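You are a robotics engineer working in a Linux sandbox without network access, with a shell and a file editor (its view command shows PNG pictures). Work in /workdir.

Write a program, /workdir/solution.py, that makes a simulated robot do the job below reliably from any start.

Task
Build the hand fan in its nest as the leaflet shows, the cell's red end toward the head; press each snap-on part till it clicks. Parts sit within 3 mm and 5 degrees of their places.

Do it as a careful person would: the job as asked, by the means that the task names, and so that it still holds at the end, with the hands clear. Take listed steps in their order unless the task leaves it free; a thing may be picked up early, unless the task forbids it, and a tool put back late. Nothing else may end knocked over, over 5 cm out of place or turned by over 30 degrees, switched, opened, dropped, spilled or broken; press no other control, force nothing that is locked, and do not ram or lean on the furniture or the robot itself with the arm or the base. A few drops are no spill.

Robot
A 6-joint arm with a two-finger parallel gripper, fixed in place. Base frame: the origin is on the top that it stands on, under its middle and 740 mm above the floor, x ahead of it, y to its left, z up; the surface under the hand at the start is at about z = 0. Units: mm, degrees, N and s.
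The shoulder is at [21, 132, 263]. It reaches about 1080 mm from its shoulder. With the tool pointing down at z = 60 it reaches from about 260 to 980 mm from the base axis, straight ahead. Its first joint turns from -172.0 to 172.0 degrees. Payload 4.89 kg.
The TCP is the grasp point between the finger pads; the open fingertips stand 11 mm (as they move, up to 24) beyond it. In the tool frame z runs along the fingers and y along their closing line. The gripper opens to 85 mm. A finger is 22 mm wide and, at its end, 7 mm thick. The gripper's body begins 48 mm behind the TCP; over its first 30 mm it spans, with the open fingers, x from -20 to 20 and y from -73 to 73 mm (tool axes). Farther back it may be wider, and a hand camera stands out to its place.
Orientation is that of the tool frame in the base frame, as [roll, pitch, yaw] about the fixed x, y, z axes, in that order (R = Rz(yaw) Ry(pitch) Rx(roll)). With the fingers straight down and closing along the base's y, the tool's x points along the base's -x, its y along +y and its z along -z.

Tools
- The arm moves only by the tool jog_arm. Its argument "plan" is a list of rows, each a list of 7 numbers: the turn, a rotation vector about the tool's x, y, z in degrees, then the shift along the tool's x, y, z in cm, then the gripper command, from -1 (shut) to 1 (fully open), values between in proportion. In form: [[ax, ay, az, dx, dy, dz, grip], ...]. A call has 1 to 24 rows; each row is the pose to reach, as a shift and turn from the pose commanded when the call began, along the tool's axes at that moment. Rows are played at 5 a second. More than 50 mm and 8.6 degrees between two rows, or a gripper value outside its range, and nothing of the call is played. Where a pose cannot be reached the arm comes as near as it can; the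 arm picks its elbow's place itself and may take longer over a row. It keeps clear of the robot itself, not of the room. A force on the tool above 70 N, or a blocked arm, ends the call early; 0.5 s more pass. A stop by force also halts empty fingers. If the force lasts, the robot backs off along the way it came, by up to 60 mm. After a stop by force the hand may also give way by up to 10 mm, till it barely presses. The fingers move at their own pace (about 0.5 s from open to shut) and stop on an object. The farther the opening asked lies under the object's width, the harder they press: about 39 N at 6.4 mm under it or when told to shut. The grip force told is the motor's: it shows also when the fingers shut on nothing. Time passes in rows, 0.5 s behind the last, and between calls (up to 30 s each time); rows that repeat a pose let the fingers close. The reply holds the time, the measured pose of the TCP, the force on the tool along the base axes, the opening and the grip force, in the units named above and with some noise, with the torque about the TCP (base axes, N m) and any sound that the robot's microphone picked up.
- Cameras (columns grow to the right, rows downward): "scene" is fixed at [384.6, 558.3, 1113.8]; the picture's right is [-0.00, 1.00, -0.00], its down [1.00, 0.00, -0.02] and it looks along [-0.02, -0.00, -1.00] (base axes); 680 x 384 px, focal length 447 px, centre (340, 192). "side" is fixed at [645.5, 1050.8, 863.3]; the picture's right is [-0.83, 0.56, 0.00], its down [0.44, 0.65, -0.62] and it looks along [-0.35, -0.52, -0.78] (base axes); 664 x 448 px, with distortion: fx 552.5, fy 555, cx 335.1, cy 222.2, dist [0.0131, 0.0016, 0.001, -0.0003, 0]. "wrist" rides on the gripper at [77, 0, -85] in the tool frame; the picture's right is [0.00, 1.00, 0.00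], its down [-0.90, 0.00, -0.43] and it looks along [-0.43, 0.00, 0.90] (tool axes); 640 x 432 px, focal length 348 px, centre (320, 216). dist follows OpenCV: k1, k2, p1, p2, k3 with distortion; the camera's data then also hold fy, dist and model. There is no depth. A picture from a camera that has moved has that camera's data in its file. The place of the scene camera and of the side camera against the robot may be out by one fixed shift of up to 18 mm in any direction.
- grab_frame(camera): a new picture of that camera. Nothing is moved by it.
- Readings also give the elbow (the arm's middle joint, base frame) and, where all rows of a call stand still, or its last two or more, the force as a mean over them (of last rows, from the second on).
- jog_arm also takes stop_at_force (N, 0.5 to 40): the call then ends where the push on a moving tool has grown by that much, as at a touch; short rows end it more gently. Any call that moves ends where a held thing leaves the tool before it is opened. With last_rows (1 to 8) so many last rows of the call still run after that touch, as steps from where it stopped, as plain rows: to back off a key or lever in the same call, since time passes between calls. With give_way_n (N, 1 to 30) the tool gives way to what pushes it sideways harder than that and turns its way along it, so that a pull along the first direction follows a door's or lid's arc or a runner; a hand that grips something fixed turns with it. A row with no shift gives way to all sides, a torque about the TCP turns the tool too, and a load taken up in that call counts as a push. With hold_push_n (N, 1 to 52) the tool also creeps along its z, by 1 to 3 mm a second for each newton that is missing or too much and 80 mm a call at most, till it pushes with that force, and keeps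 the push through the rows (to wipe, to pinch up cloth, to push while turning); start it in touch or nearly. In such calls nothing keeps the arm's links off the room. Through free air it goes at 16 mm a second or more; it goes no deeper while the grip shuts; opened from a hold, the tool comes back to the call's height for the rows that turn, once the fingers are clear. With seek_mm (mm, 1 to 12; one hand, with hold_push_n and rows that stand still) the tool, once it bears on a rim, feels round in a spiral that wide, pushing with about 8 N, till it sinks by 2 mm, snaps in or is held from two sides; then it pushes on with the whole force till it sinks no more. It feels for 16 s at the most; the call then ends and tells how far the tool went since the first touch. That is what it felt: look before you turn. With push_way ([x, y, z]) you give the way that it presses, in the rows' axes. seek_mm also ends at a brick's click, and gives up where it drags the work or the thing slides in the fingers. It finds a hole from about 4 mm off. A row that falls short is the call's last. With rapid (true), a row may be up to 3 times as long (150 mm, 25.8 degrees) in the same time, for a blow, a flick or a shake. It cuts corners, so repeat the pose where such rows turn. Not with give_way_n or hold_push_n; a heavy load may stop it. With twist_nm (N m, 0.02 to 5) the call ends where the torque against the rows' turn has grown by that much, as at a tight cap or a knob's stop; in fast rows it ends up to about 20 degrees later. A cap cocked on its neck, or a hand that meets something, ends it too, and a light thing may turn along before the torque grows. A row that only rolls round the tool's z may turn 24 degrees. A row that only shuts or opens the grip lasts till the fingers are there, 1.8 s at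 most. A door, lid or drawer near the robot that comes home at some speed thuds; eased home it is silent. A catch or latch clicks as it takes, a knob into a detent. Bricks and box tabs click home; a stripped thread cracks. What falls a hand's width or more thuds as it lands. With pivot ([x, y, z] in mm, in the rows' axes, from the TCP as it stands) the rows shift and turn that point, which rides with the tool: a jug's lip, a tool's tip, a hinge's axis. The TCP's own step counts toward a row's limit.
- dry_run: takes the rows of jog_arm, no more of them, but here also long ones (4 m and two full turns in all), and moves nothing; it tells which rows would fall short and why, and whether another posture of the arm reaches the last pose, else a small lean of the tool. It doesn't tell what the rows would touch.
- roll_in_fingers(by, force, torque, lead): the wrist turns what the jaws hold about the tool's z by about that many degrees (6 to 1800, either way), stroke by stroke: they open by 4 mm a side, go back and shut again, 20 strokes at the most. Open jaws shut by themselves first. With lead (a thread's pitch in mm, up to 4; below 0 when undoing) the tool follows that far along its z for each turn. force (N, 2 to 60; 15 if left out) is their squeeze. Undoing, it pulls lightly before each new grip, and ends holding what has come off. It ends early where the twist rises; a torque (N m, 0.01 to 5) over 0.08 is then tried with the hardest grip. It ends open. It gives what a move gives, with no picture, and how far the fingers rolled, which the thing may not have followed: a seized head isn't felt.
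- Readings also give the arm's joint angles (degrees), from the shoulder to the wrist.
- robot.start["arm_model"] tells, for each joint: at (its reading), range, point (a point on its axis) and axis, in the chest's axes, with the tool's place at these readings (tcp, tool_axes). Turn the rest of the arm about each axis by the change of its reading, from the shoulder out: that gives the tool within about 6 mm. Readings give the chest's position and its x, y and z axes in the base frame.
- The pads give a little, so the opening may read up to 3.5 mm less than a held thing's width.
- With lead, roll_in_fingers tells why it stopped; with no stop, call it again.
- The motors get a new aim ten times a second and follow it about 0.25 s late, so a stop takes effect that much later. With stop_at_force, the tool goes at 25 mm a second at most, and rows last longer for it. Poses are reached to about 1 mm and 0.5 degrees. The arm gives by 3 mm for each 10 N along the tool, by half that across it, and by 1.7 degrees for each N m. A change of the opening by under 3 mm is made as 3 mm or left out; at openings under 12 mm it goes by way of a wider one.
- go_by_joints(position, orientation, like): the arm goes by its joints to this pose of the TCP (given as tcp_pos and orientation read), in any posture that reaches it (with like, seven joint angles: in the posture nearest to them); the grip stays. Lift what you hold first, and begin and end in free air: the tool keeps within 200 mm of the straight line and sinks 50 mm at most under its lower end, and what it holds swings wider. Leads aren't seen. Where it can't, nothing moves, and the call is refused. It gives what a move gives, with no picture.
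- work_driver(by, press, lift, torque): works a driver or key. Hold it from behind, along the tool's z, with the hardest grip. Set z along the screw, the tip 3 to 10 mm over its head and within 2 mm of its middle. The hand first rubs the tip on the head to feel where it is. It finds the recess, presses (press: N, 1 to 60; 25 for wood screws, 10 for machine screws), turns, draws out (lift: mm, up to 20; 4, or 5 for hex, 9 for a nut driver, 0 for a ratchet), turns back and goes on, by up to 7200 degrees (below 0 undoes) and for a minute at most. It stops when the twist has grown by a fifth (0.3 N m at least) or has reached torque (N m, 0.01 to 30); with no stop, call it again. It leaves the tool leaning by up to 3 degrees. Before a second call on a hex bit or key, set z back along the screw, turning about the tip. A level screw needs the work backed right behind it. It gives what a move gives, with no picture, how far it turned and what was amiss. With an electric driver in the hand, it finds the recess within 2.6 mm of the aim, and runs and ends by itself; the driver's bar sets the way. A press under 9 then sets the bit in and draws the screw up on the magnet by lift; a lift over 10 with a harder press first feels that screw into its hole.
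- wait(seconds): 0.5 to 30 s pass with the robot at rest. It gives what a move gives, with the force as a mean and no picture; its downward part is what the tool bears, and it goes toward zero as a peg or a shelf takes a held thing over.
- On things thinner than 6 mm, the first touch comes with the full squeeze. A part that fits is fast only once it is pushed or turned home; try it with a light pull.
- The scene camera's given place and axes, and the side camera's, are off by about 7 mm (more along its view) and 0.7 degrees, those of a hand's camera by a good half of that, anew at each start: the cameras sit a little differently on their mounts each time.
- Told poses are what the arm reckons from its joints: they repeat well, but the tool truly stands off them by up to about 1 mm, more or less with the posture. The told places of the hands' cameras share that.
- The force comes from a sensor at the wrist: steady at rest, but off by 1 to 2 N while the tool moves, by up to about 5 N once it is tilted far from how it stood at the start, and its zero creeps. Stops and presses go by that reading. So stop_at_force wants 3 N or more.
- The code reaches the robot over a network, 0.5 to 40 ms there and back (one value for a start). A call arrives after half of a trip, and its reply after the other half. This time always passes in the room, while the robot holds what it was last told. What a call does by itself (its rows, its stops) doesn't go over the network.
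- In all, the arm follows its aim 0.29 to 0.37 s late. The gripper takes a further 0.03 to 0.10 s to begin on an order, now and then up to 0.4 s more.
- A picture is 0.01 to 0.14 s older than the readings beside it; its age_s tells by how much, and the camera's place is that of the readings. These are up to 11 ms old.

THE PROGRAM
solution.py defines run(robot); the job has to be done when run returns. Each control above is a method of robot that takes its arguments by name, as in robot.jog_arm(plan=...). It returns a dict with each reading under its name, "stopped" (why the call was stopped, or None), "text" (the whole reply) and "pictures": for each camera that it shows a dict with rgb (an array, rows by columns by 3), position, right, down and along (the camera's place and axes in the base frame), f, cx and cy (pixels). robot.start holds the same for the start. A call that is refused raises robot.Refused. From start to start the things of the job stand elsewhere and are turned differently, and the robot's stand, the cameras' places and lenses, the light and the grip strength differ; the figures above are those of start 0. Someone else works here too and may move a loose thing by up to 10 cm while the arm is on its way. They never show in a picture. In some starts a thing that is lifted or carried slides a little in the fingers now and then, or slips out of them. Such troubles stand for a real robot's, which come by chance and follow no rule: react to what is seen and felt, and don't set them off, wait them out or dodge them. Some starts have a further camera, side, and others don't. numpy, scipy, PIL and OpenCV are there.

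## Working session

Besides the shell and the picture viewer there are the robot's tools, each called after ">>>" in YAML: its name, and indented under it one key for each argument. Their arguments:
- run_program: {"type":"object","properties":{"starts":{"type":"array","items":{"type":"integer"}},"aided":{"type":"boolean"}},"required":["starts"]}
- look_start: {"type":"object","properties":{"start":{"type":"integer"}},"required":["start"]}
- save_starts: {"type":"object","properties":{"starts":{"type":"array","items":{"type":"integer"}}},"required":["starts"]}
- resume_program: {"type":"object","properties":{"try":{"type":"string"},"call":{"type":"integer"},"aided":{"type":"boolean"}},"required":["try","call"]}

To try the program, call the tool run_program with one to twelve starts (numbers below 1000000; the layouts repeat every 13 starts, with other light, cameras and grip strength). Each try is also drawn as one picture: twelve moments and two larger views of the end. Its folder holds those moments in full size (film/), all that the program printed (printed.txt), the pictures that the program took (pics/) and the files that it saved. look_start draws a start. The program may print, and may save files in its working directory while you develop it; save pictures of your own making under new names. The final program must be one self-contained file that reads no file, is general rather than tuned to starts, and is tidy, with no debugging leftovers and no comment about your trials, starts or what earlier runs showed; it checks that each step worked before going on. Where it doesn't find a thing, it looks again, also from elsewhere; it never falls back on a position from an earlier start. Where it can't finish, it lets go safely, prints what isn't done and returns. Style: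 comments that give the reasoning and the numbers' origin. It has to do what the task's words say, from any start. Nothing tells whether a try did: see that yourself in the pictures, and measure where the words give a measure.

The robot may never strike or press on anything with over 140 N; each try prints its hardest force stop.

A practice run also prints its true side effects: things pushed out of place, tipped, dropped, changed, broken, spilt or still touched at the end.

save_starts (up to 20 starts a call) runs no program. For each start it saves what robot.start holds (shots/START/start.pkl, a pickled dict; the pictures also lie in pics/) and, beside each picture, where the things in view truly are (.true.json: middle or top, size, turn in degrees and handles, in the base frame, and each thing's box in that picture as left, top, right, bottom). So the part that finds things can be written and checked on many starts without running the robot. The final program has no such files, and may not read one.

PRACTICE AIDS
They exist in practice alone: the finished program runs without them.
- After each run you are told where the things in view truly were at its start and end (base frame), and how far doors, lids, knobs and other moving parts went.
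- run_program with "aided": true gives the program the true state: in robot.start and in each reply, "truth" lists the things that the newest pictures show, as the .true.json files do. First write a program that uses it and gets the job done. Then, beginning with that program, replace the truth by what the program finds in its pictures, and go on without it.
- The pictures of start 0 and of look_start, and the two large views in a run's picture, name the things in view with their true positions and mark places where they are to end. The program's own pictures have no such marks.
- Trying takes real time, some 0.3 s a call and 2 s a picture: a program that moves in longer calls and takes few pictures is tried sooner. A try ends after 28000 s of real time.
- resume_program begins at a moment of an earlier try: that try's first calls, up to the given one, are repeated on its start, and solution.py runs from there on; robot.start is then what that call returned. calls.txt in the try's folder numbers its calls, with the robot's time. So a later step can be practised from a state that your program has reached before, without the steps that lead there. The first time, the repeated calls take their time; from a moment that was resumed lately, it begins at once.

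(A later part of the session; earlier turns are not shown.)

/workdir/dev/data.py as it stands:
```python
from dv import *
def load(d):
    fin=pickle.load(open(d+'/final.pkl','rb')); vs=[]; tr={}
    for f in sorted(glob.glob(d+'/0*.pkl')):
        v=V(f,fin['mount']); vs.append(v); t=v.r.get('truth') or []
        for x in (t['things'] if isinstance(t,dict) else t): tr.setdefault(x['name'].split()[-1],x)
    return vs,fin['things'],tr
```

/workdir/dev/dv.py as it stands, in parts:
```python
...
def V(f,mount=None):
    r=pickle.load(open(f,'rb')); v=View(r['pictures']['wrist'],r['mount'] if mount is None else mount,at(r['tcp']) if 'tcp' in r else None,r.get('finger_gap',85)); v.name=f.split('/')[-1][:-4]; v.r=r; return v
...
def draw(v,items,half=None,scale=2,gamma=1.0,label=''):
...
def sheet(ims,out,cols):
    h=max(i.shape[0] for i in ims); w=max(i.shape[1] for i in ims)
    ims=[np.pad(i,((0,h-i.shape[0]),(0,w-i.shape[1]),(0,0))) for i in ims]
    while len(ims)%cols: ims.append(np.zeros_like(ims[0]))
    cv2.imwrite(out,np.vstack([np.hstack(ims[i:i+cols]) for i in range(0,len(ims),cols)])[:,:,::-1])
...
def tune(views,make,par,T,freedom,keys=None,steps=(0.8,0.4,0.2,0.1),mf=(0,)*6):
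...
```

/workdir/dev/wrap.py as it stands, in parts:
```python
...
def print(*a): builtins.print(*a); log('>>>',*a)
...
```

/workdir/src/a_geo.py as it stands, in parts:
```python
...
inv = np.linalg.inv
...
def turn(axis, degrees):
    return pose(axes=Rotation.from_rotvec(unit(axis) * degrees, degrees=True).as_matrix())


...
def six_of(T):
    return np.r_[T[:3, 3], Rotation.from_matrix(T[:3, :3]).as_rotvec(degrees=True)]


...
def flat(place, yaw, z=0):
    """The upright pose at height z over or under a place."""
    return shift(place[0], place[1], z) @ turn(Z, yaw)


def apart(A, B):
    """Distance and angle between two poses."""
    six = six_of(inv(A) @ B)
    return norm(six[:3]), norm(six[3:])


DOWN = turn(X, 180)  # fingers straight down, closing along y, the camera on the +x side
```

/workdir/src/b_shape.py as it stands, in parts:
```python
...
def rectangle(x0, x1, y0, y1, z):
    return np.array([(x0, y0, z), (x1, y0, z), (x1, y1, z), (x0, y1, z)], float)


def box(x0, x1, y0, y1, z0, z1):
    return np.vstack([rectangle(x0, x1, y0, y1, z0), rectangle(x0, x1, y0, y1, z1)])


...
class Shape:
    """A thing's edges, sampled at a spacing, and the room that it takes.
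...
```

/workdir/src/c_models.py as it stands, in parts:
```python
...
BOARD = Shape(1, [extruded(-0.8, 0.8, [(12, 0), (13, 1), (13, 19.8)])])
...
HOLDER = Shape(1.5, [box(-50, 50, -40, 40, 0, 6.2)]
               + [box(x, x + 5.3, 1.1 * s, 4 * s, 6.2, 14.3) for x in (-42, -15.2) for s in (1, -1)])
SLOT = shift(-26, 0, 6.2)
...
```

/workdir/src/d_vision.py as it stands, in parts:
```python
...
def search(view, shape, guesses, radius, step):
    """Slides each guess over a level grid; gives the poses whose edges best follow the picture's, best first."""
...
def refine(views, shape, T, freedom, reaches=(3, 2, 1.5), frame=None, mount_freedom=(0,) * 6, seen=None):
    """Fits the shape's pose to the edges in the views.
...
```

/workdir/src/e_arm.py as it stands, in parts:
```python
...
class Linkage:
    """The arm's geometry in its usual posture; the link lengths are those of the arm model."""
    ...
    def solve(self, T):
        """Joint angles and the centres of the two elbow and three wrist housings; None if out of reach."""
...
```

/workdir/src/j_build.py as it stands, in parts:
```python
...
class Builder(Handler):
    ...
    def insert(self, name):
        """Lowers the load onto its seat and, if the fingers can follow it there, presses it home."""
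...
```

>>> run_program:
  starts: [14,17]
  aided: true

```text
start 14: the program ran to its end; ended at 1112 s after 813 calls; force stops 0; side effects: none; picture: runs/029_start14/film.png
truly, at the start (base frame, mm): rear shell middle [405.0, -42.0, 23.0], turned -69.0 degrees; circuit board middle [777.0, -448.0, 3.0], turned 113.0 degrees; fan motor middle [352.0, 98.0, 12.0], turned -170.0 degrees; small rotor middle [198.0, 54.0, 8.0], turned 135.0 degrees; battery cell middle [653.0, -418.0, 15.0], turned -57.0 degrees; handle cover middle [681.0, -296.0, 10.0], turned -121.0 degrees; speed knob middle [839.0, -423.0, 5.0], turned -144.0 degrees; tail loop middle [380.0, -298.0, 12.0], turned -138.0 degrees; front guard middle [426.0, -411.0, 6.0], turned 59.0 degrees; hub cap middle [747.0, -210.0, 5.0], turned -102.0 degrees; shell rest middle [404.0, -108.0, 8.0], turned -15.0 degrees; hand fan leaflet middle [787.0, 7.0, 133.0], turned -46.0 degrees
truly, at the end (base frame, mm): rear shell middle [589.0, -189.0, 33.0], turned -45.0 degrees; circuit board middle [625.0, -379.0, 16.0], turned -57.0 degrees; fan motor middle [622.0, -155.0, 29.0], turned 25.0 degrees; small rotor middle [623.0, -155.0, 41.0], turned -59.0 degrees; battery cell middle [653.0, -418.0, 15.0], turned -57.0 degrees; handle cover middle [681.0, -296.0, 10.0], turned -121.0 degrees; speed knob middle [839.0, -423.0, 5.0], turned -144.0 degrees; tail loop middle [380.0, -298.0, 12.0], turned -138.0 degrees; front guard middle [426.0, -411.0, 6.0], turned 59.0 degrees; hub cap middle [747.0, -210.0, 5.0], turned -102.0 degrees; cell holder middle [641.0, -399.0, 7.0], turned -57.0 degrees
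shell: there is no room to set the shell down
shell: the shell is no longer where it was seen
rotor: stopped in row 8: the held thing left the tool; the commanded pose is now the measured one
board: the board is no longer where it was seen
board: the board is not to be seen
board: the board is not to be seen
board: the board is not to be seen
board: the board is not to be seen
board: the board is not to be seen
board: the board is not to be seen
board: the board is not to be seen
Stopped: the board could not be fitted. Not fitted: board, cell, cover, knob, tail, guard, cap.

start 17: the program ran to its end; ended at 1015 s after 722 calls; force stops 0; side effects: none; picture: runs/029_start17/film.png
truly, at the start (base frame, mm): rear shell middle [179.0, 393.0, 24.0], turned 85.0 degrees; circuit board middle [231.0, 768.0, 3.0], turned 88.0 degrees; fan motor middle [422.0, 623.0, 12.0], turned -30.0 degrees; small rotor middle [168.0, 267.0, 8.0], turned 84.0 degrees; battery cell middle [345.0, 734.0, 15.0], turned 97.0 degrees; handle cover middle [132.0, 698.0, 10.0], turned 98.0 degrees; speed knob middle [398.0, 843.0, 5.0], turned -32.0 degrees; tail loop middle [400.0, 307.0, 12.0], turned -49.0 degrees; front guard middle [148.0, 858.0, 7.0], turned 176.0 degrees; hub cap middle [480.0, 600.0, 5.0], turned 44.0 degrees; shell rest middle [246.0, 396.0, 8.0], turned 96.0 degrees
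truly, at the end (base frame, mm): rear shell middle [217.0, 550.0, 33.0], turned 90.0 degrees; circuit board middle [354.0, 686.0, 16.0], turned 97.0 degrees; fan motor middle [170.0, 550.0, 29.0], turned -31.0 degrees; small rotor middle [169.0, 550.0, 41.0], turned 76.0 degrees; battery cell middle [345.0, 734.0, 15.0], turned 97.0 degrees; handle cover middle [132.0, 698.0, 10.0], turned 98.0 degrees; speed knob middle [398.0, 843.0, 5.0], turned -32.0 degrees; tail loop middle [400.0, 307.0, 12.0], turned -49.0 degrees; front guard middle [148.0, 858.0, 7.0], turned 176.0 degrees; hub cap middle [480.0, 600.0, 5.0], turned 44.0 degrees; shell rest middle [246.0, 396.0, 8.0], turned 96.0 degrees; hand fan leaflet middle [-53.0, 547.0, 133.0], turned 89.0 degrees
board: the board is no longer where it was seen
board: the board is not to be seen
board: the board is not to be seen
board: the board is not to be seen
board: the board is not to be seen
board: the board is not to be seen
board: the board is not to be seen
board: the board is not to be seen
Stopped: the board could not be fitted. Not fitted: board, cell, cover, knob, tail, guard, cap.
```

```bash
cd /workdir && cut -c1-190 runs/029_start14/log.txt | head -90
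```

```text
   fit find_nest NEST ['001'] [ 618.49 -157.89   -4.25] yaw 45.2 tilt [0. 0.] moved [ 0.86  0.44 -4.25  0.    0.    0.17] sup 0.99 
   fit find_leaflet LEAFLET ['001'] [714.76 -63.73   0.  ] yaw 43.8 tilt [0. 0.] moved [ 0.62 -0.39  0.    0.    0.   -0.35] sup 0.87 
   fit calibrate NEST ['001', '002', '003', '004', '005'] [ 622.33 -155.21    0.  ] yaw 45.4 tilt [0. 0.] moved [ 4.6  -0.83  0.    0.    0.    0.19] sup 0.91 
   fit find_leaflet LEAFLET ['001'] [721.84 -60.88   0.  ] yaw 43.9 tilt [0. 0.] moved [ 0.21 -0.1   0.    0.    0.    0.54] sup 0.96 
== shell call 48 t 83.2
  take shell False False gap 85.3 call 48
   fit sight SHELL ['016'] [451.63 -23.25   8.64] yaw 21.5 tilt [-1.19 -7.09] moved [ 0.26  0.77  0.81 -0.11 -0.27 -0.05] sup 0.85 tint 0.95
   fit sight SHELL ['017'] [451.47 -23.16   7.88] yaw 21.5 tilt [-1.02 -6.86] moved [-0.21  0.16 -0.73  0.17  0.23  0.04] sup 0.90 tint 0.96
  take shell True lean 18 gap 31.6 call 56
>>> shell: there is no room to set the shell down
   truth in hand [-38.75   0.35   2.95] yaw 89 tilt 25
  find shell False False
   truth in hand [-38.04   0.37   2.34] yaw 90 tilt 25
  find shell False False
   truth in hand [-38.16  -0.07   2.97] yaw 89 tilt 25
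  find shell False False
   truth in hand [-38.27  -0.01   2.16] yaw 89 tilt 25
  find shell True [453.19 324.66   5.5 ] yaw -72.9 tilt [ 1.64 -5.57]
  take shell False False gap 31.6 call 71
   #73 STOP None HEARD thud F [0.7, 0.0, 0.9] gap 50.8 tcp [427.4, 406.4, 97.4]
   truth in hand [-397.83  -97.19  -46.19] yaw 241 tilt 2
   fit sight SHELL ['022'] [437.24 324.7    1.87] yaw -71.8 tilt [-6.27 -3.9 ] moved [ -5.06 -15.31  -2.71  -7.83   1.63   1.1 ] sup 0.07 tint 0.00
>>> shell: the shell is no longer where it was seen
  find shell False False
   fit sight SHELL ['036'] [463.1   46.53   0.53] yaw 79.7 tilt [-0.43 -1.91] moved [-0.18 -0.35  0.27 -0.71  0.88  0.14] sup 0.92 tint 0.92
   fit sight SHELL ['037'] [462.93  46.67   0.77] yaw 79.7 tilt [-0.01 -1.91] moved [ 0.12  0.19  0.24  0.42  0.   -0.03] sup 0.91 tint 0.89
  take shell True lean 2 gap 31.6 call 124
   truth in hand [22.9  -0.45 14.72] yaw 270 tilt 0
   fit in_hand SHELL ['038'] [ 621.41 -156.58   30.27] yaw 45.6 tilt [0.01 0.28] moved [-0.82  0.19 -1.69  0.15  0.34  0.17] sup 0.41 
   fit refit NEST ['038'] [ 621.77 -155.45   -0.26] yaw 45.4 tilt [0. 0.] moved [-0.56  0.24 -0.26  0.    0.    0.03] sup 0.78 
   fit refit NEST ['039'] [ 622.38 -155.69   -0.34] yaw 45.0 tilt [0. 0.] moved [ 0.26 -0.61 -0.09  0.    0.   -0.34] sup 0.74 
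   fit inspect SHELL ['039'] [ 622.49 -154.91   12.06] yaw 45.3 tilt [0.05 0.18] moved [0.63 0.47 0.2  0.05 0.18 0.29] sup 0.88 
== motor call 135 t 246.8
  take motor False False gap 43.5 call 135
   fit sight MOTOR ['040'] [351.98  98.18   0.17] yaw 0.0 tilt [0. 0.] moved [-0.3   0.86  0.01  0.    0.    0.  ] sup 0.85 tint 0.97
   fit sight MOTOR ['041'] [352.05  98.48   0.2 ] yaw 0.0 tilt [0. 0.] moved [0.08 0.3  0.04 0.   0.   0.  ] sup 0.78 tint 0.97
  take motor True lean 20 gap 23.5 call 143
  put aside [526.08 -86.59  69.1 ]
   fit sight MOTOR ['042'] [522.97 -84.86   0.03] yaw -29.0 tilt [0. 0.] moved [-0.41  0.    0.03  0.    0.    0.  ] sup 0.88 tint 0.82
   fit sight MOTOR ['043'] [522.9  -84.45   0.09] yaw -29.0 tilt [0. 0.] moved [-0.26  0.33  0.05  0.    0.    0.  ] sup 0.69 tint 0.73
  take motor True lean 0 gap 24.1 call 156
   truth in hand [-0.36 -0.13 19.6 ] yaw 160 tilt 0
   fit in_hand MOTOR ['044'] [ 623.25 -154.44   31.7 ] yaw -164.6 tilt [-0.45  0.76] moved [-0.13 -0.19  0.01 -0.39  0.59  0.06] sup 0.64 
   fit refit SHELL ['044'] [ 622.18 -155.34   12.59] yaw 45.4 tilt [ 0.14 -0.04] moved [-0.52 -0.08  0.53  0.09 -0.22  0.02] sup 0.80 
  press from [-0.01 -0.1  -0.6 ] F 0.9
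   #169 STOP None HEARD snap F [-7.5, 3.2, 22.2] gap 24.1 tcp [622.1, -155.6, 47.7]
  ease at [-0.31  0.03  0.6 ] F 22.9 clicked True gap 24.1
  ease at [-0.38  0.1   0.6 ] F 8.2 clicked True gap 24.1
   fit refit SHELL ['045'] [ 622.16 -155.4    12.33] yaw 45.2 tilt [ 0.03 -0.02] moved [-0.06 -0.03 -0.26 -0.11  0.02 -0.11] sup 0.82 
   fit inspect MOTOR ['045'] [ 622.16 -155.51   17.11] yaw 45.4 tilt [ 0.03 -0.02] moved [-0.07 -0.07 -0.02 -0.   -0.    0.2 ] sup 0.77 
== rotor call 174 t 297.4
  take rotor False False gap 31.6 call 174
   fit sight ROTOR ['046'] [199.34  54.88   0.03] yaw -12.5 tilt [0. 0.] moved [ -2.16  -2.76   0.04   0.     0.   -11.45] sup 0.95 tint 0.82
   fit sight ROTOR ['047'] [199.57  54.94  -0.03] yaw -12.5 tilt [0. 0.] moved [ 0.21  0.11 -0.06  0.    0.    0.04] sup 0.95 tint 0.79
  take rotor True lean 50 gap 21.5 call 182
  put aside [ 297.76 -370.11   68.1 ]
   fit sight ROTOR ['048'] [ 289.73 -360.73    0.06] yaw -91.8 tilt [0. 0.] moved [-0.29 -0.5   0.06  0.    0.   -0.05] sup 0.96 tint 0.75
   fit sight ROTOR ['049'] [ 289.8  -360.56    0.11] yaw -91.8 tilt [0. 0.] moved [-0.17  0.06  0.05  0.    0.   -0.05] sup 0.95 tint 0.73
  take rotor True lean 0 gap 21.5 call 196
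   #198 STOP stopped in row 8: the held thing left the tool; the commanded pose is now the measured one HEARD None F [0.3, 0.0, 0.1] gap 11.3 tcp [344.6, -351.2, 69.2]
>>> rotor: stopped in row 8: the held thing left the tool; the commanded pose is now the measured one
  find rotor True [ 322.25 -355.68    0.02] yaw 4.9 tilt [0. 0.]
   fit sight ROTOR ['051'] [ 322.36 -355.55    0.12] yaw 4.8 tilt [0. 0.] moved [ 0.13  0.12  0.1   0.    0.   -0.08] sup 0.93 tint 0.76
   fit sight ROTOR ['052'] [ 322.55 -355.6     0.18] yaw 4.9 tilt [0. 0.] moved [ 0.19 -0.07  0.06  0.    0.    0.07] sup 0.91 tint 0.76
  take rotor True lean 0 gap 21.5 call 211
   truth in hand [-0.73 -0.62 26.5 ] yaw 76 tilt 0
   fit in_hand ROTOR ['053'] [ 621.6  -155.29   52.23] yaw -134.8 tilt [-0.19 -0.07] moved [ 0.1  -0.15  0.05 -0.07 -0.02  0.17] sup 0.90 
   fit refit FAN ['053'] [ 622.26 -155.18   12.2 ] yaw 45.2 tilt [-0.07 -0.06] moved [ 0.23  0.09 -0.13 -0.1  -0.04 -0.05] sup 0.83 
  press from [ 0.23 -0.58 -5.53] F -0.2
   #235 STOP None HEARD snap F [-12.4, 6.4, 42.4] gap 21.5 tcp [622.8, -155.4, 67.8]
  ease at [ 0.17 -0.5  -0.53] F 42.5 clicked True gap 21.5
  ease at [ 0.24 -0.43 -0.53] F 12.3 clicked True gap 21.5
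   fit refit FAN ['054'] [ 622.57 -155.27   12.29] yaw 45.2 tilt [ 0.07 -0.15] moved [ 0.15 -0.28  0.09  0.15 -0.1  -0.02] sup 0.84 
   fit inspect ROTOR ['054'] [ 620.9  -155.54   33.19] yaw 44.7 tilt [ 0.07 -0.15] moved [-1.31  1.02  0.11  0.    0.   -0.45] sup 0.21 
== board call 240 t 378.7
  take board False False gap 29.3 call 243
   fit sight BOARD ['056'] [ 768.09 -451.93    6.34] yaw 23.2 tilt [132.18  -0.  ] moved [ 0.03  0.2  -0.39 -0.15  0.    0.01] sup 0.97 tint 0.97
   fit sight BOARD ['057'] [ 767.95 -451.65    6.51] yaw 22.9 tilt [132.18  -0.  ] moved [ 0.17 -0.31 -0.03 -0.3   0.    0.02] sup 0.75 tint 0.98
  take board True lean 0 gap 26.1 call 251
  put aside [ 630.16 -530.36   60.6 ]
   fit sight BOARD ['058'] [ 621.55 -532.84    6.37] yaw 12.4 tilt [132.18  -0.  ] moved [ 0.3   0.58  1.41  0.15  0.   -0.01] sup 0.86 tint 0.99
   fit sight BOARD ['059'] [ 621.46 -532.84    6.45] yaw 12.9 tilt [132.18  -0.  ] moved [ 0.07 -0.02 -0.1   0.44  0.   -0.03] sup 0.91 tint 0.96
  take board True lean 35 gap 26.1 call 264
   truth in hand [ 1.26 -0.5  28.67] yaw 89 tilt 0
   fit in_hand BOARD ['060'] [ 626.49 -377.15   21.87] yaw 32.6 tilt [0.27 0.92] moved [-0.13 -0.32 -0.01  0.1   0.77 -0.12] sup 0.83 
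   fit sight HOLDER ['060'] [ 641.85 -398.31   -0.24] yaw -57.0 tilt [0. 0.] moved [-0.14  0.94 -0.23  0.    0.    0.11] sup 0.75 tint 0.82
   fit sight BOARD ['061'] [ 626.35 -381.03    6.  ] yaw 32.9 tilt [0.27 6.22] moved [-3.59 -3.07  0.04  0.27  6.22 -0.16] sup 0.79 tint 0.14
>>> board: the board is no longer where it was seen
  find board False False
  find board False False
```

```bash
cd /workdir && cut -c1-190 runs/029_start17/log.txt | sed -n '5,70p'
```

```text
== shell call 40 t 77.2
   fit sight SHELL ['013'] [129.32 396.73   7.38] yaw 175.2 tilt [ 0.07 -4.92] moved [-0.67 -0.33  0.33  0.07  0.56  0.23] sup 0.98 tint 0.92
   fit sight SHELL ['014'] [129.64 396.88   7.78] yaw 175.3 tilt [ 0.   -4.96] moved [-0.27 -0.17  0.43 -0.07 -0.03  0.01] sup 0.97 tint 0.88
  take shell True lean 5 gap 32.0 call 48
   truth in hand [37.05 -0.36 15.41] yaw 270 tilt 0
   fit in_hand SHELL ['015'] [171.1  550.63  30.52] yaw 179.6 tilt [0.1  0.21] moved [-0.39 -0.06 -0.8  -0.02  0.38 -0.08] sup 0.42 
   fit refit NEST ['015'] [169.69 550.07  -0.18] yaw 179.9 tilt [0. 0.] moved [-0.2  -0.1  -0.18  0.    0.    0.01] sup 0.78 
   fit refit NEST ['016'] [169.67 549.95  -0.02] yaw 179.8 tilt [0. 0.] moved [ 0.02  0.12  0.16  0.    0.   -0.05] sup 0.68 
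   fit inspect SHELL ['016'] [169.59 550.11  12.52] yaw 179.8 tilt [-0.23 -0.21] moved [ 0.08 -0.16  0.35 -0.23 -0.21 -0.  ] sup 0.87 
== motor call 59 t 116.6
   fit sight MOTOR ['017'] [421.62 623.13   0.06] yaw 0.0 tilt [0. 0.] moved [0.26 0.14 0.09 0.   0.   0.  ] sup 0.83 tint 0.85
   fit sight MOTOR ['018'] [421.06 623.14   0.16] yaw 0.0 tilt [0. 0.] moved [-0.57  0.01  0.1   0.    0.    0.  ] sup 0.68 tint 0.78
  take motor True lean 0 gap 23.7 call 68
   truth in hand [ 0.51  0.26 19.7 ] yaw 329 tilt 0
   fit in_hand MOTOR ['019'] [169.09 550.41  31.32] yaw -0.4 tilt [0.04 0.92] moved [ 0.1   0.11 -0.04 -0.14  0.61 -0.06] sup 0.61 
   fit refit SHELL ['019'] [169.58 549.73  12.02] yaw 179.8 tilt [-0.16 -0.1 ] moved [ 0.01  0.39 -0.51  0.07  0.11  0.01] sup 0.80 
  press from [-0.44  0.03 -1.41] F 0.9
   #80 STOP None HEARD snap F [-2.5, -7.0, 24.4] gap 23.7 tcp [169.5, 550.0, 48.1]
  ease at [-0.16 -0.56  0.1 ] F 24.2 clicked True gap 23.7
  ease at [-0.26 -0.46  0.1 ] F 5.6 clicked True gap 23.7
   fit refit SHELL ['020'] [169.91 550.05  12.53] yaw 179.9 tilt [-0.21 -0.16] moved [-0.33 -0.32  0.51 -0.05 -0.06  0.1 ] sup 0.80 
   fit inspect MOTOR ['020'] [170.02 549.97  17.33] yaw 180.0 tilt [-0.21 -0.16] moved [-0.09  0.06  0.01 -0.   -0.    0.05] sup 0.74 
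== rotor call 85 t 144.9
  take rotor False False gap 31.7 call 85
   fit sight ROTOR ['021'] [168.99 266.59   0.01] yaw 7.3 tilt [0. 0.] moved [ 0.94  0.18  0.11  0.    0.   -0.18] sup 0.90 tint 0.80
   fit sight ROTOR ['022'] [169.22 266.73   0.08] yaw 7.4 tilt [0. 0.] moved [0.24 0.1  0.07 0.   0.   0.03] sup 0.92 tint 0.76
  take rotor True lean 20 gap 21.6 call 93
  put aside [431.15 220.61  71.1 ]
   fit sight ROTOR ['023'] [428.34 219.24   0.15] yaw -29.7 tilt [0. 0.] moved [-0.31 -0.05  0.15  0.    0.   -0.01] sup 0.94 tint 0.75
   fit sight ROTOR ['024'] [428.6  219.12   0.21] yaw -29.7 tilt [0. 0.] moved [0.28 0.02 0.07 0.   0.   0.04] sup 0.89 tint 0.74
  take rotor True lean 0 gap 21.6 call 106
   truth in hand [-0.48 -0.95 25.  ] yaw 77 tilt 0
   fit in_hand ROTOR ['025'] [169.09 549.05  52.71] yaw 0.5 tilt [0.04 0.08] moved [-0.44 -0.02  0.   -0.08 -0.19  0.38] sup 0.87 
   fit refit FAN ['025'] [169.89 549.5   12.16] yaw -179.8 tilt [-0.17 -0.19] moved [ 0.02  0.55 -0.37  0.04 -0.04  0.24] sup 0.85 
  press from [-0.08  0.09 -5.95] F -0.1
   #123 STOP None HEARD snap F [-1.1, -4.7, 31.5] gap 21.6 tcp [169.7, 549.7, 66.8]
  ease at [ 0.15 -0.39 -0.55] F 31.0 clicked True gap 21.6
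  ease at [ 0.15 -0.29 -0.65] F 10.3 clicked True gap 21.6
   fit refit FAN ['026'] [169.73 550.09  11.99] yaw 179.9 tilt [-0.1  -0.22] moved [ 0.16 -0.59 -0.17  0.07 -0.03 -0.26] sup 0.82 
   fit inspect ROTOR ['026'] [170.72 549.03  32.7 ] yaw -179.9 tilt [-0.1  -0.22] moved [-0.9   1.02 -0.09  0.    0.    0.15] sup 0.21 
== board call 128 t 196.5
  take board False False gap 28.3 call 131
   fit sight BOARD ['028'] [221.18 768.49   6.38] yaw -2.1 tilt [132.18  -0.  ] moved [ 0.1  -0.38  0.18 -0.35  0.    0.03] sup 0.93 tint 1.00
   fit sight BOARD ['029'] [221.32 768.48   6.66] yaw -2.5 tilt [132.18  -0.  ] moved [ 0.29  0.    0.12 -0.35 -0.    0.03] sup 0.76 tint 1.00
  take board True lean 0 gap 26.0 call 139
  put aside [220.23 759.97  60.  ]
   fit sight BOARD ['030'] [215.54 768.31   6.37] yaw -61.8 tilt [-132.18    0.  ] moved [ 0.2   0.13  0.18 -0.32  0.    0.03] sup 0.93 tint 0.99
   fit sight BOARD ['031'] [215.55 768.2    6.51] yaw -61.0 tilt [132.18  -0.  ] moved [ 0.14  0.05  0.08  0.79  0.   -0.06] sup 0.81 tint 0.96
  take board True lean 40 gap 26.0 call 152
   truth in hand [ 3.81  0.11 29.12] yaw 91 tilt 0
   fit in_hand BOARD ['032'] [351.   685.54  21.87] yaw -173.3 tilt [-0.36  0.72] moved [-0.26  0.27  0.16 -0.04  0.92  0.02] sup 0.85 
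   fit sight HOLDER ['032'] [347.48 711.17  -0.39] yaw 97.0 tilt [0. 0.] moved [-0.27  0.52 -0.33  0.    0.    0.16] sup 0.86 tint 0.80
   fit sight BOARD ['033'] [351.12 688.31   5.81] yaw -173.3 tilt [-0.    0.62] moved [-0.81 -2.87  0.   -0.    0.62 -0.32] sup 0.65 tint 0.14
>>> board: the board is no longer where it was seen
  find board False False
  find board False False
  find board False False
  find board False False
  find board False False
  find board False False
>>> board: the board is not to be seen
  find board False False
  find board False False
>>> board: the board is not to be seen
  find board False False
  find board False False
```

```bash
cd /workdir && cat dev/mj.py dev/mc.py && python3 dev/mj.py 2 0.6 runs/029_start14/038*.jpg runs/029_start14/060*.jpg runs/029_start14/061*.jpg runs/029_start17/033*.jpg
```

```text
import sys,cv2,numpy as np,glob
# usage: mj.py cols scale files... -> dev/m1.png
cols=int(sys.argv[1]); sc=float(sys.argv[2]); ims=[]
for f in sys.argv[3:]:
    if f.endswith('pkl'):
        import pickle; im=cv2.resize(pickle.load(open(f,'rb'))['pictures']['wrist']['rgb'][:,:,::-1],None,fx=2,fy=2)
    else: im=cv2.imread(f)
    im=cv2.resize(im,None,fx=sc/2,fy=sc/2,interpolation=cv2.INTER_AREA); cv2.putText(im,f.split('/')[-1][:-4],(5,15),0,.5,(0,255,255)); ims.append(im)
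while len(ims)%cols: ims.append(np.zeros_like(ims[0]))
cv2.imwrite('/workdir/dev/m1.png',np.vstack([np.hstack(ims[i:i+cols]) for i in range(0,len(ims),cols)]))
import sys,cv2,numpy as np,pickle
# usage: mc.py cols scale x0 y0 x1 y1 files... (crop in 640x432 px) -> dev/m1.png
cols=int(sys.argv[1]); sc=float(sys.argv[2]); x0,y0,x1,y1=map(int,sys.argv[3:7]); ims=[]
for f in sys.argv[7:]:
    im=cv2.resize(pickle.load(open(f,'rb'))['pictures']['wrist']['rgb'][:,:,::-1],None,fx=2,fy=2,interpolation=cv2.INTER_CUBIC) if f.endswith('pkl') else cv2.imread(f)
    if im.shape[1]==640: im=cv2.resize(im,None,fx=2,fy=2,interpolation=cv2.INTER_CUBIC)
    im=cv2.resize(im[2*y0:2*y1,2*x0:2*x1],None,fx=sc/2,fy=sc/2,interpolation=cv2.INTER_CUBIC if sc>2 else cv2.INTER_AREA); cv2.putText(im,f.split('/')[-1][:-4],(5,15),0,.5,(0,255,255)); ims.append(im)
while len(ims)%cols: ims.append(np.zeros_like(ims[0]))
cv2.imwrite('/workdir/dev/m1.png',np.vstack([np.hstack(ims[i:i+cols]) for i in range(0,len(ims),cols)]))
```

View /workdir/dev/m1.png

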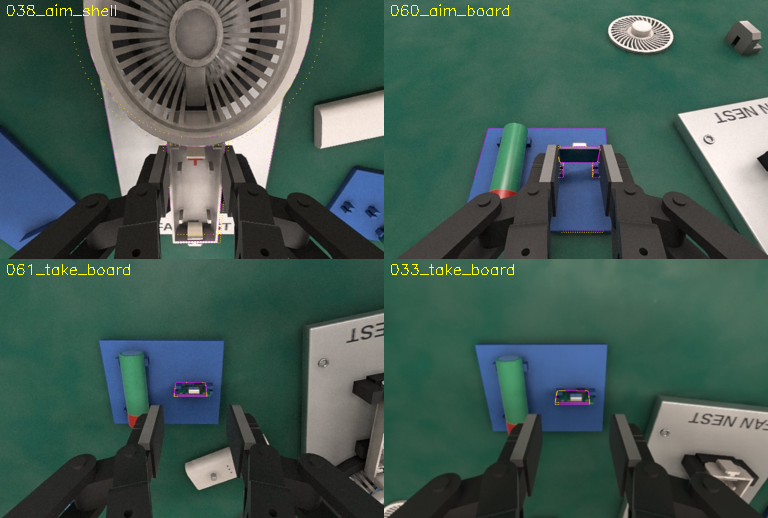

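```bash
cd /workdir && python3 dev/mc.py 1 1.6 60 0 600 432 runs/029_start14/038*.jpg && cp dev/m1.png dev/m2.png && python3 dev/mc.py 2 6 270 190 370 260 runs/029_start14/061*.pkl runs/029_start17/033*.pkl runs/029_start14/061*.jpg runs/029_start17/033*.jpg
```

```text
(no output)
```

View /workdir/dev/m2.png

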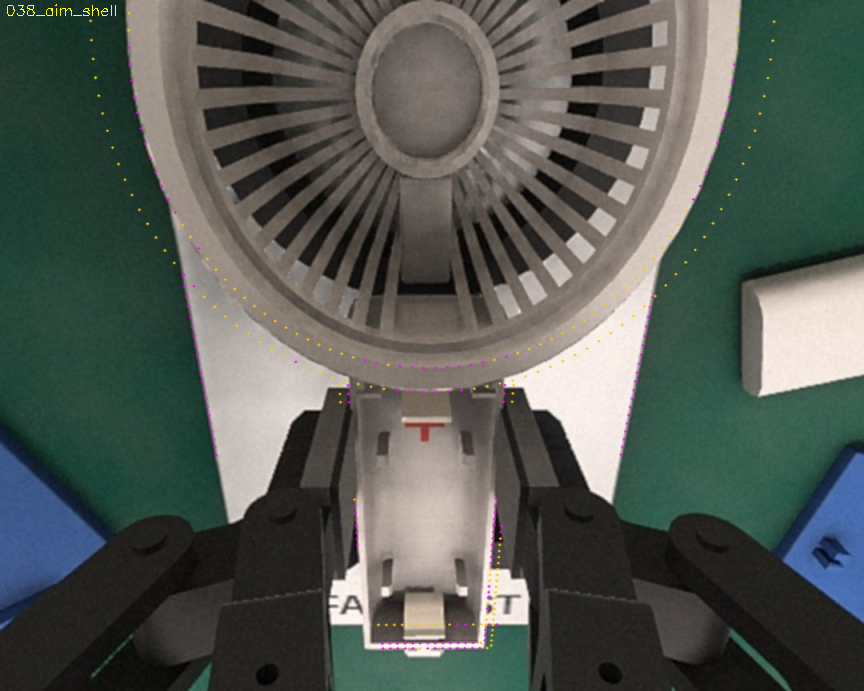

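View /workdir/dev/m1.png

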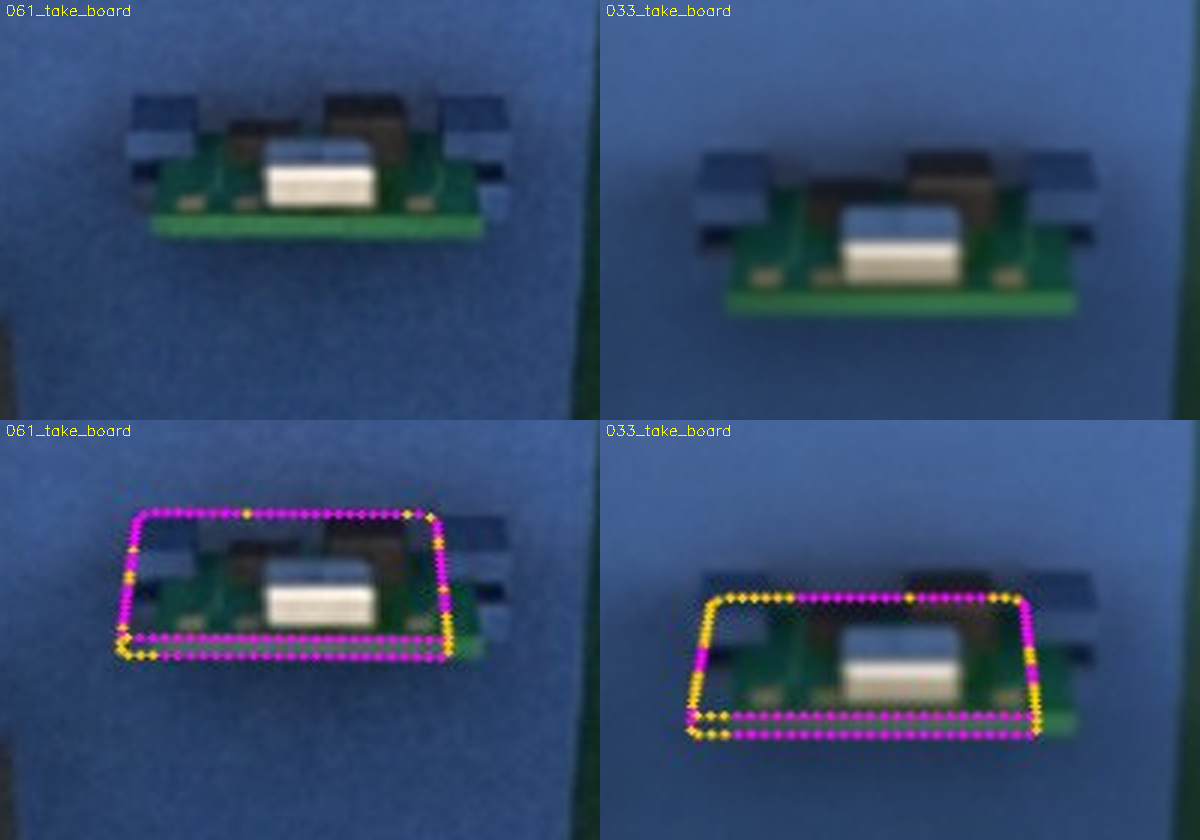

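```bash
cd /workdir/dev && cat > t23.py <<'E'
from data import *
vs=[V('../runs/029_start14/061_take_board.pkl'),V('../runs/029_start17/033_take_board.pkl')]
TOP=Shape(1,marks=[rectangle(-.8,.8,-13,13,19.8)],bulk=BOARD.bodies)
def make(x,w,z0,z1): return Shape(1,[box(x,-.8,-w,w,z0,z1)],[rectangle(-.8,.8,-13,13,19.8)],BOARD.bodies)
ims=[]
for v in vs:
    H=v.r['things']['holder']; H,s=refine([v],HOLDER,H,(2,2,.15,0,0,2)); B=v.r['things']['board']
    P=min((H@SLOT@turn(Z,d) for d in (90,-90)),key=lambda P:apart(P,B)[1]); print('placed',six_of(inv(P)@B))
    T=search(v,TOP,[P@turn(Y,p) for p in range(-8,9,2)],0.1,.5)[0]
    T,s=refine([v],TOP,T,(.1,2,.05,0,5,2),(5,3,2)); print(six_of(inv(P)@T),s)
    par,T=tune([v],make,dict(x=-4,w=4.45,z0=11,z1=18),T,(.1,2,.05,0,5,2))
    ims.append(draw(v,[(make(**par),T)],45,6))
sheet(ims,'m1.png',2)
E
python3 t23.py; python3 - <<'E'
import sys; sys.path.insert(0,'/workdir/dev')
from data import *
st=pickle.load(open('/workdir/shots/14/start.pkl','rb')); L=Linkage(st)
for z in (31,71):
  for yaw in (0,90,180): print(z,yaw,L.solve(flat((352,98),yaw,z)@DOWN)[0])
E
```

```text
placed [ 0.57  0.35 -0.15 -0.   -0.    0.15]
[-0.   -0.06 -0.    0.   -2.82 -0.1 ] 0.9464285714285714
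{'x': -2.9, 'w': 4.25, 'z0': 9.8, 'z1': 17.2} pose [ 627.25 -377.28    6.07    0.61   -2.05   32.74] support 0.95 cost 0.445
placed [ 0.4   0.43 -0.32 -0.   -0.    0.28]
[-0.    0.32  0.   -0.   -1.06  0.08] 0.9464285714285714
{'x': -4, 'w': 4.25, 'z0': 11.2, 'z1': 17.6} pose [ 351.05  685.44    6.14   -1.85   -0.11 -173.22] support 0.96 cost 0.345
31 0 [ -7.28  19.57 155.32 174.89  90.   172.72]
31 90 [ -7.28  19.57 155.32 174.89  90.    82.72]
31 180 [ -7.28  19.57 155.32 174.89  90.    -7.28]
71 0 [ -7.28   7.13 154.35 161.48  90.   172.72]
71 90 [ -7.28   7.13 154.35 161.48  90.    82.72]
71 180 [ -7.28   7.13 154.35 161.48  90.    -7.28]
```

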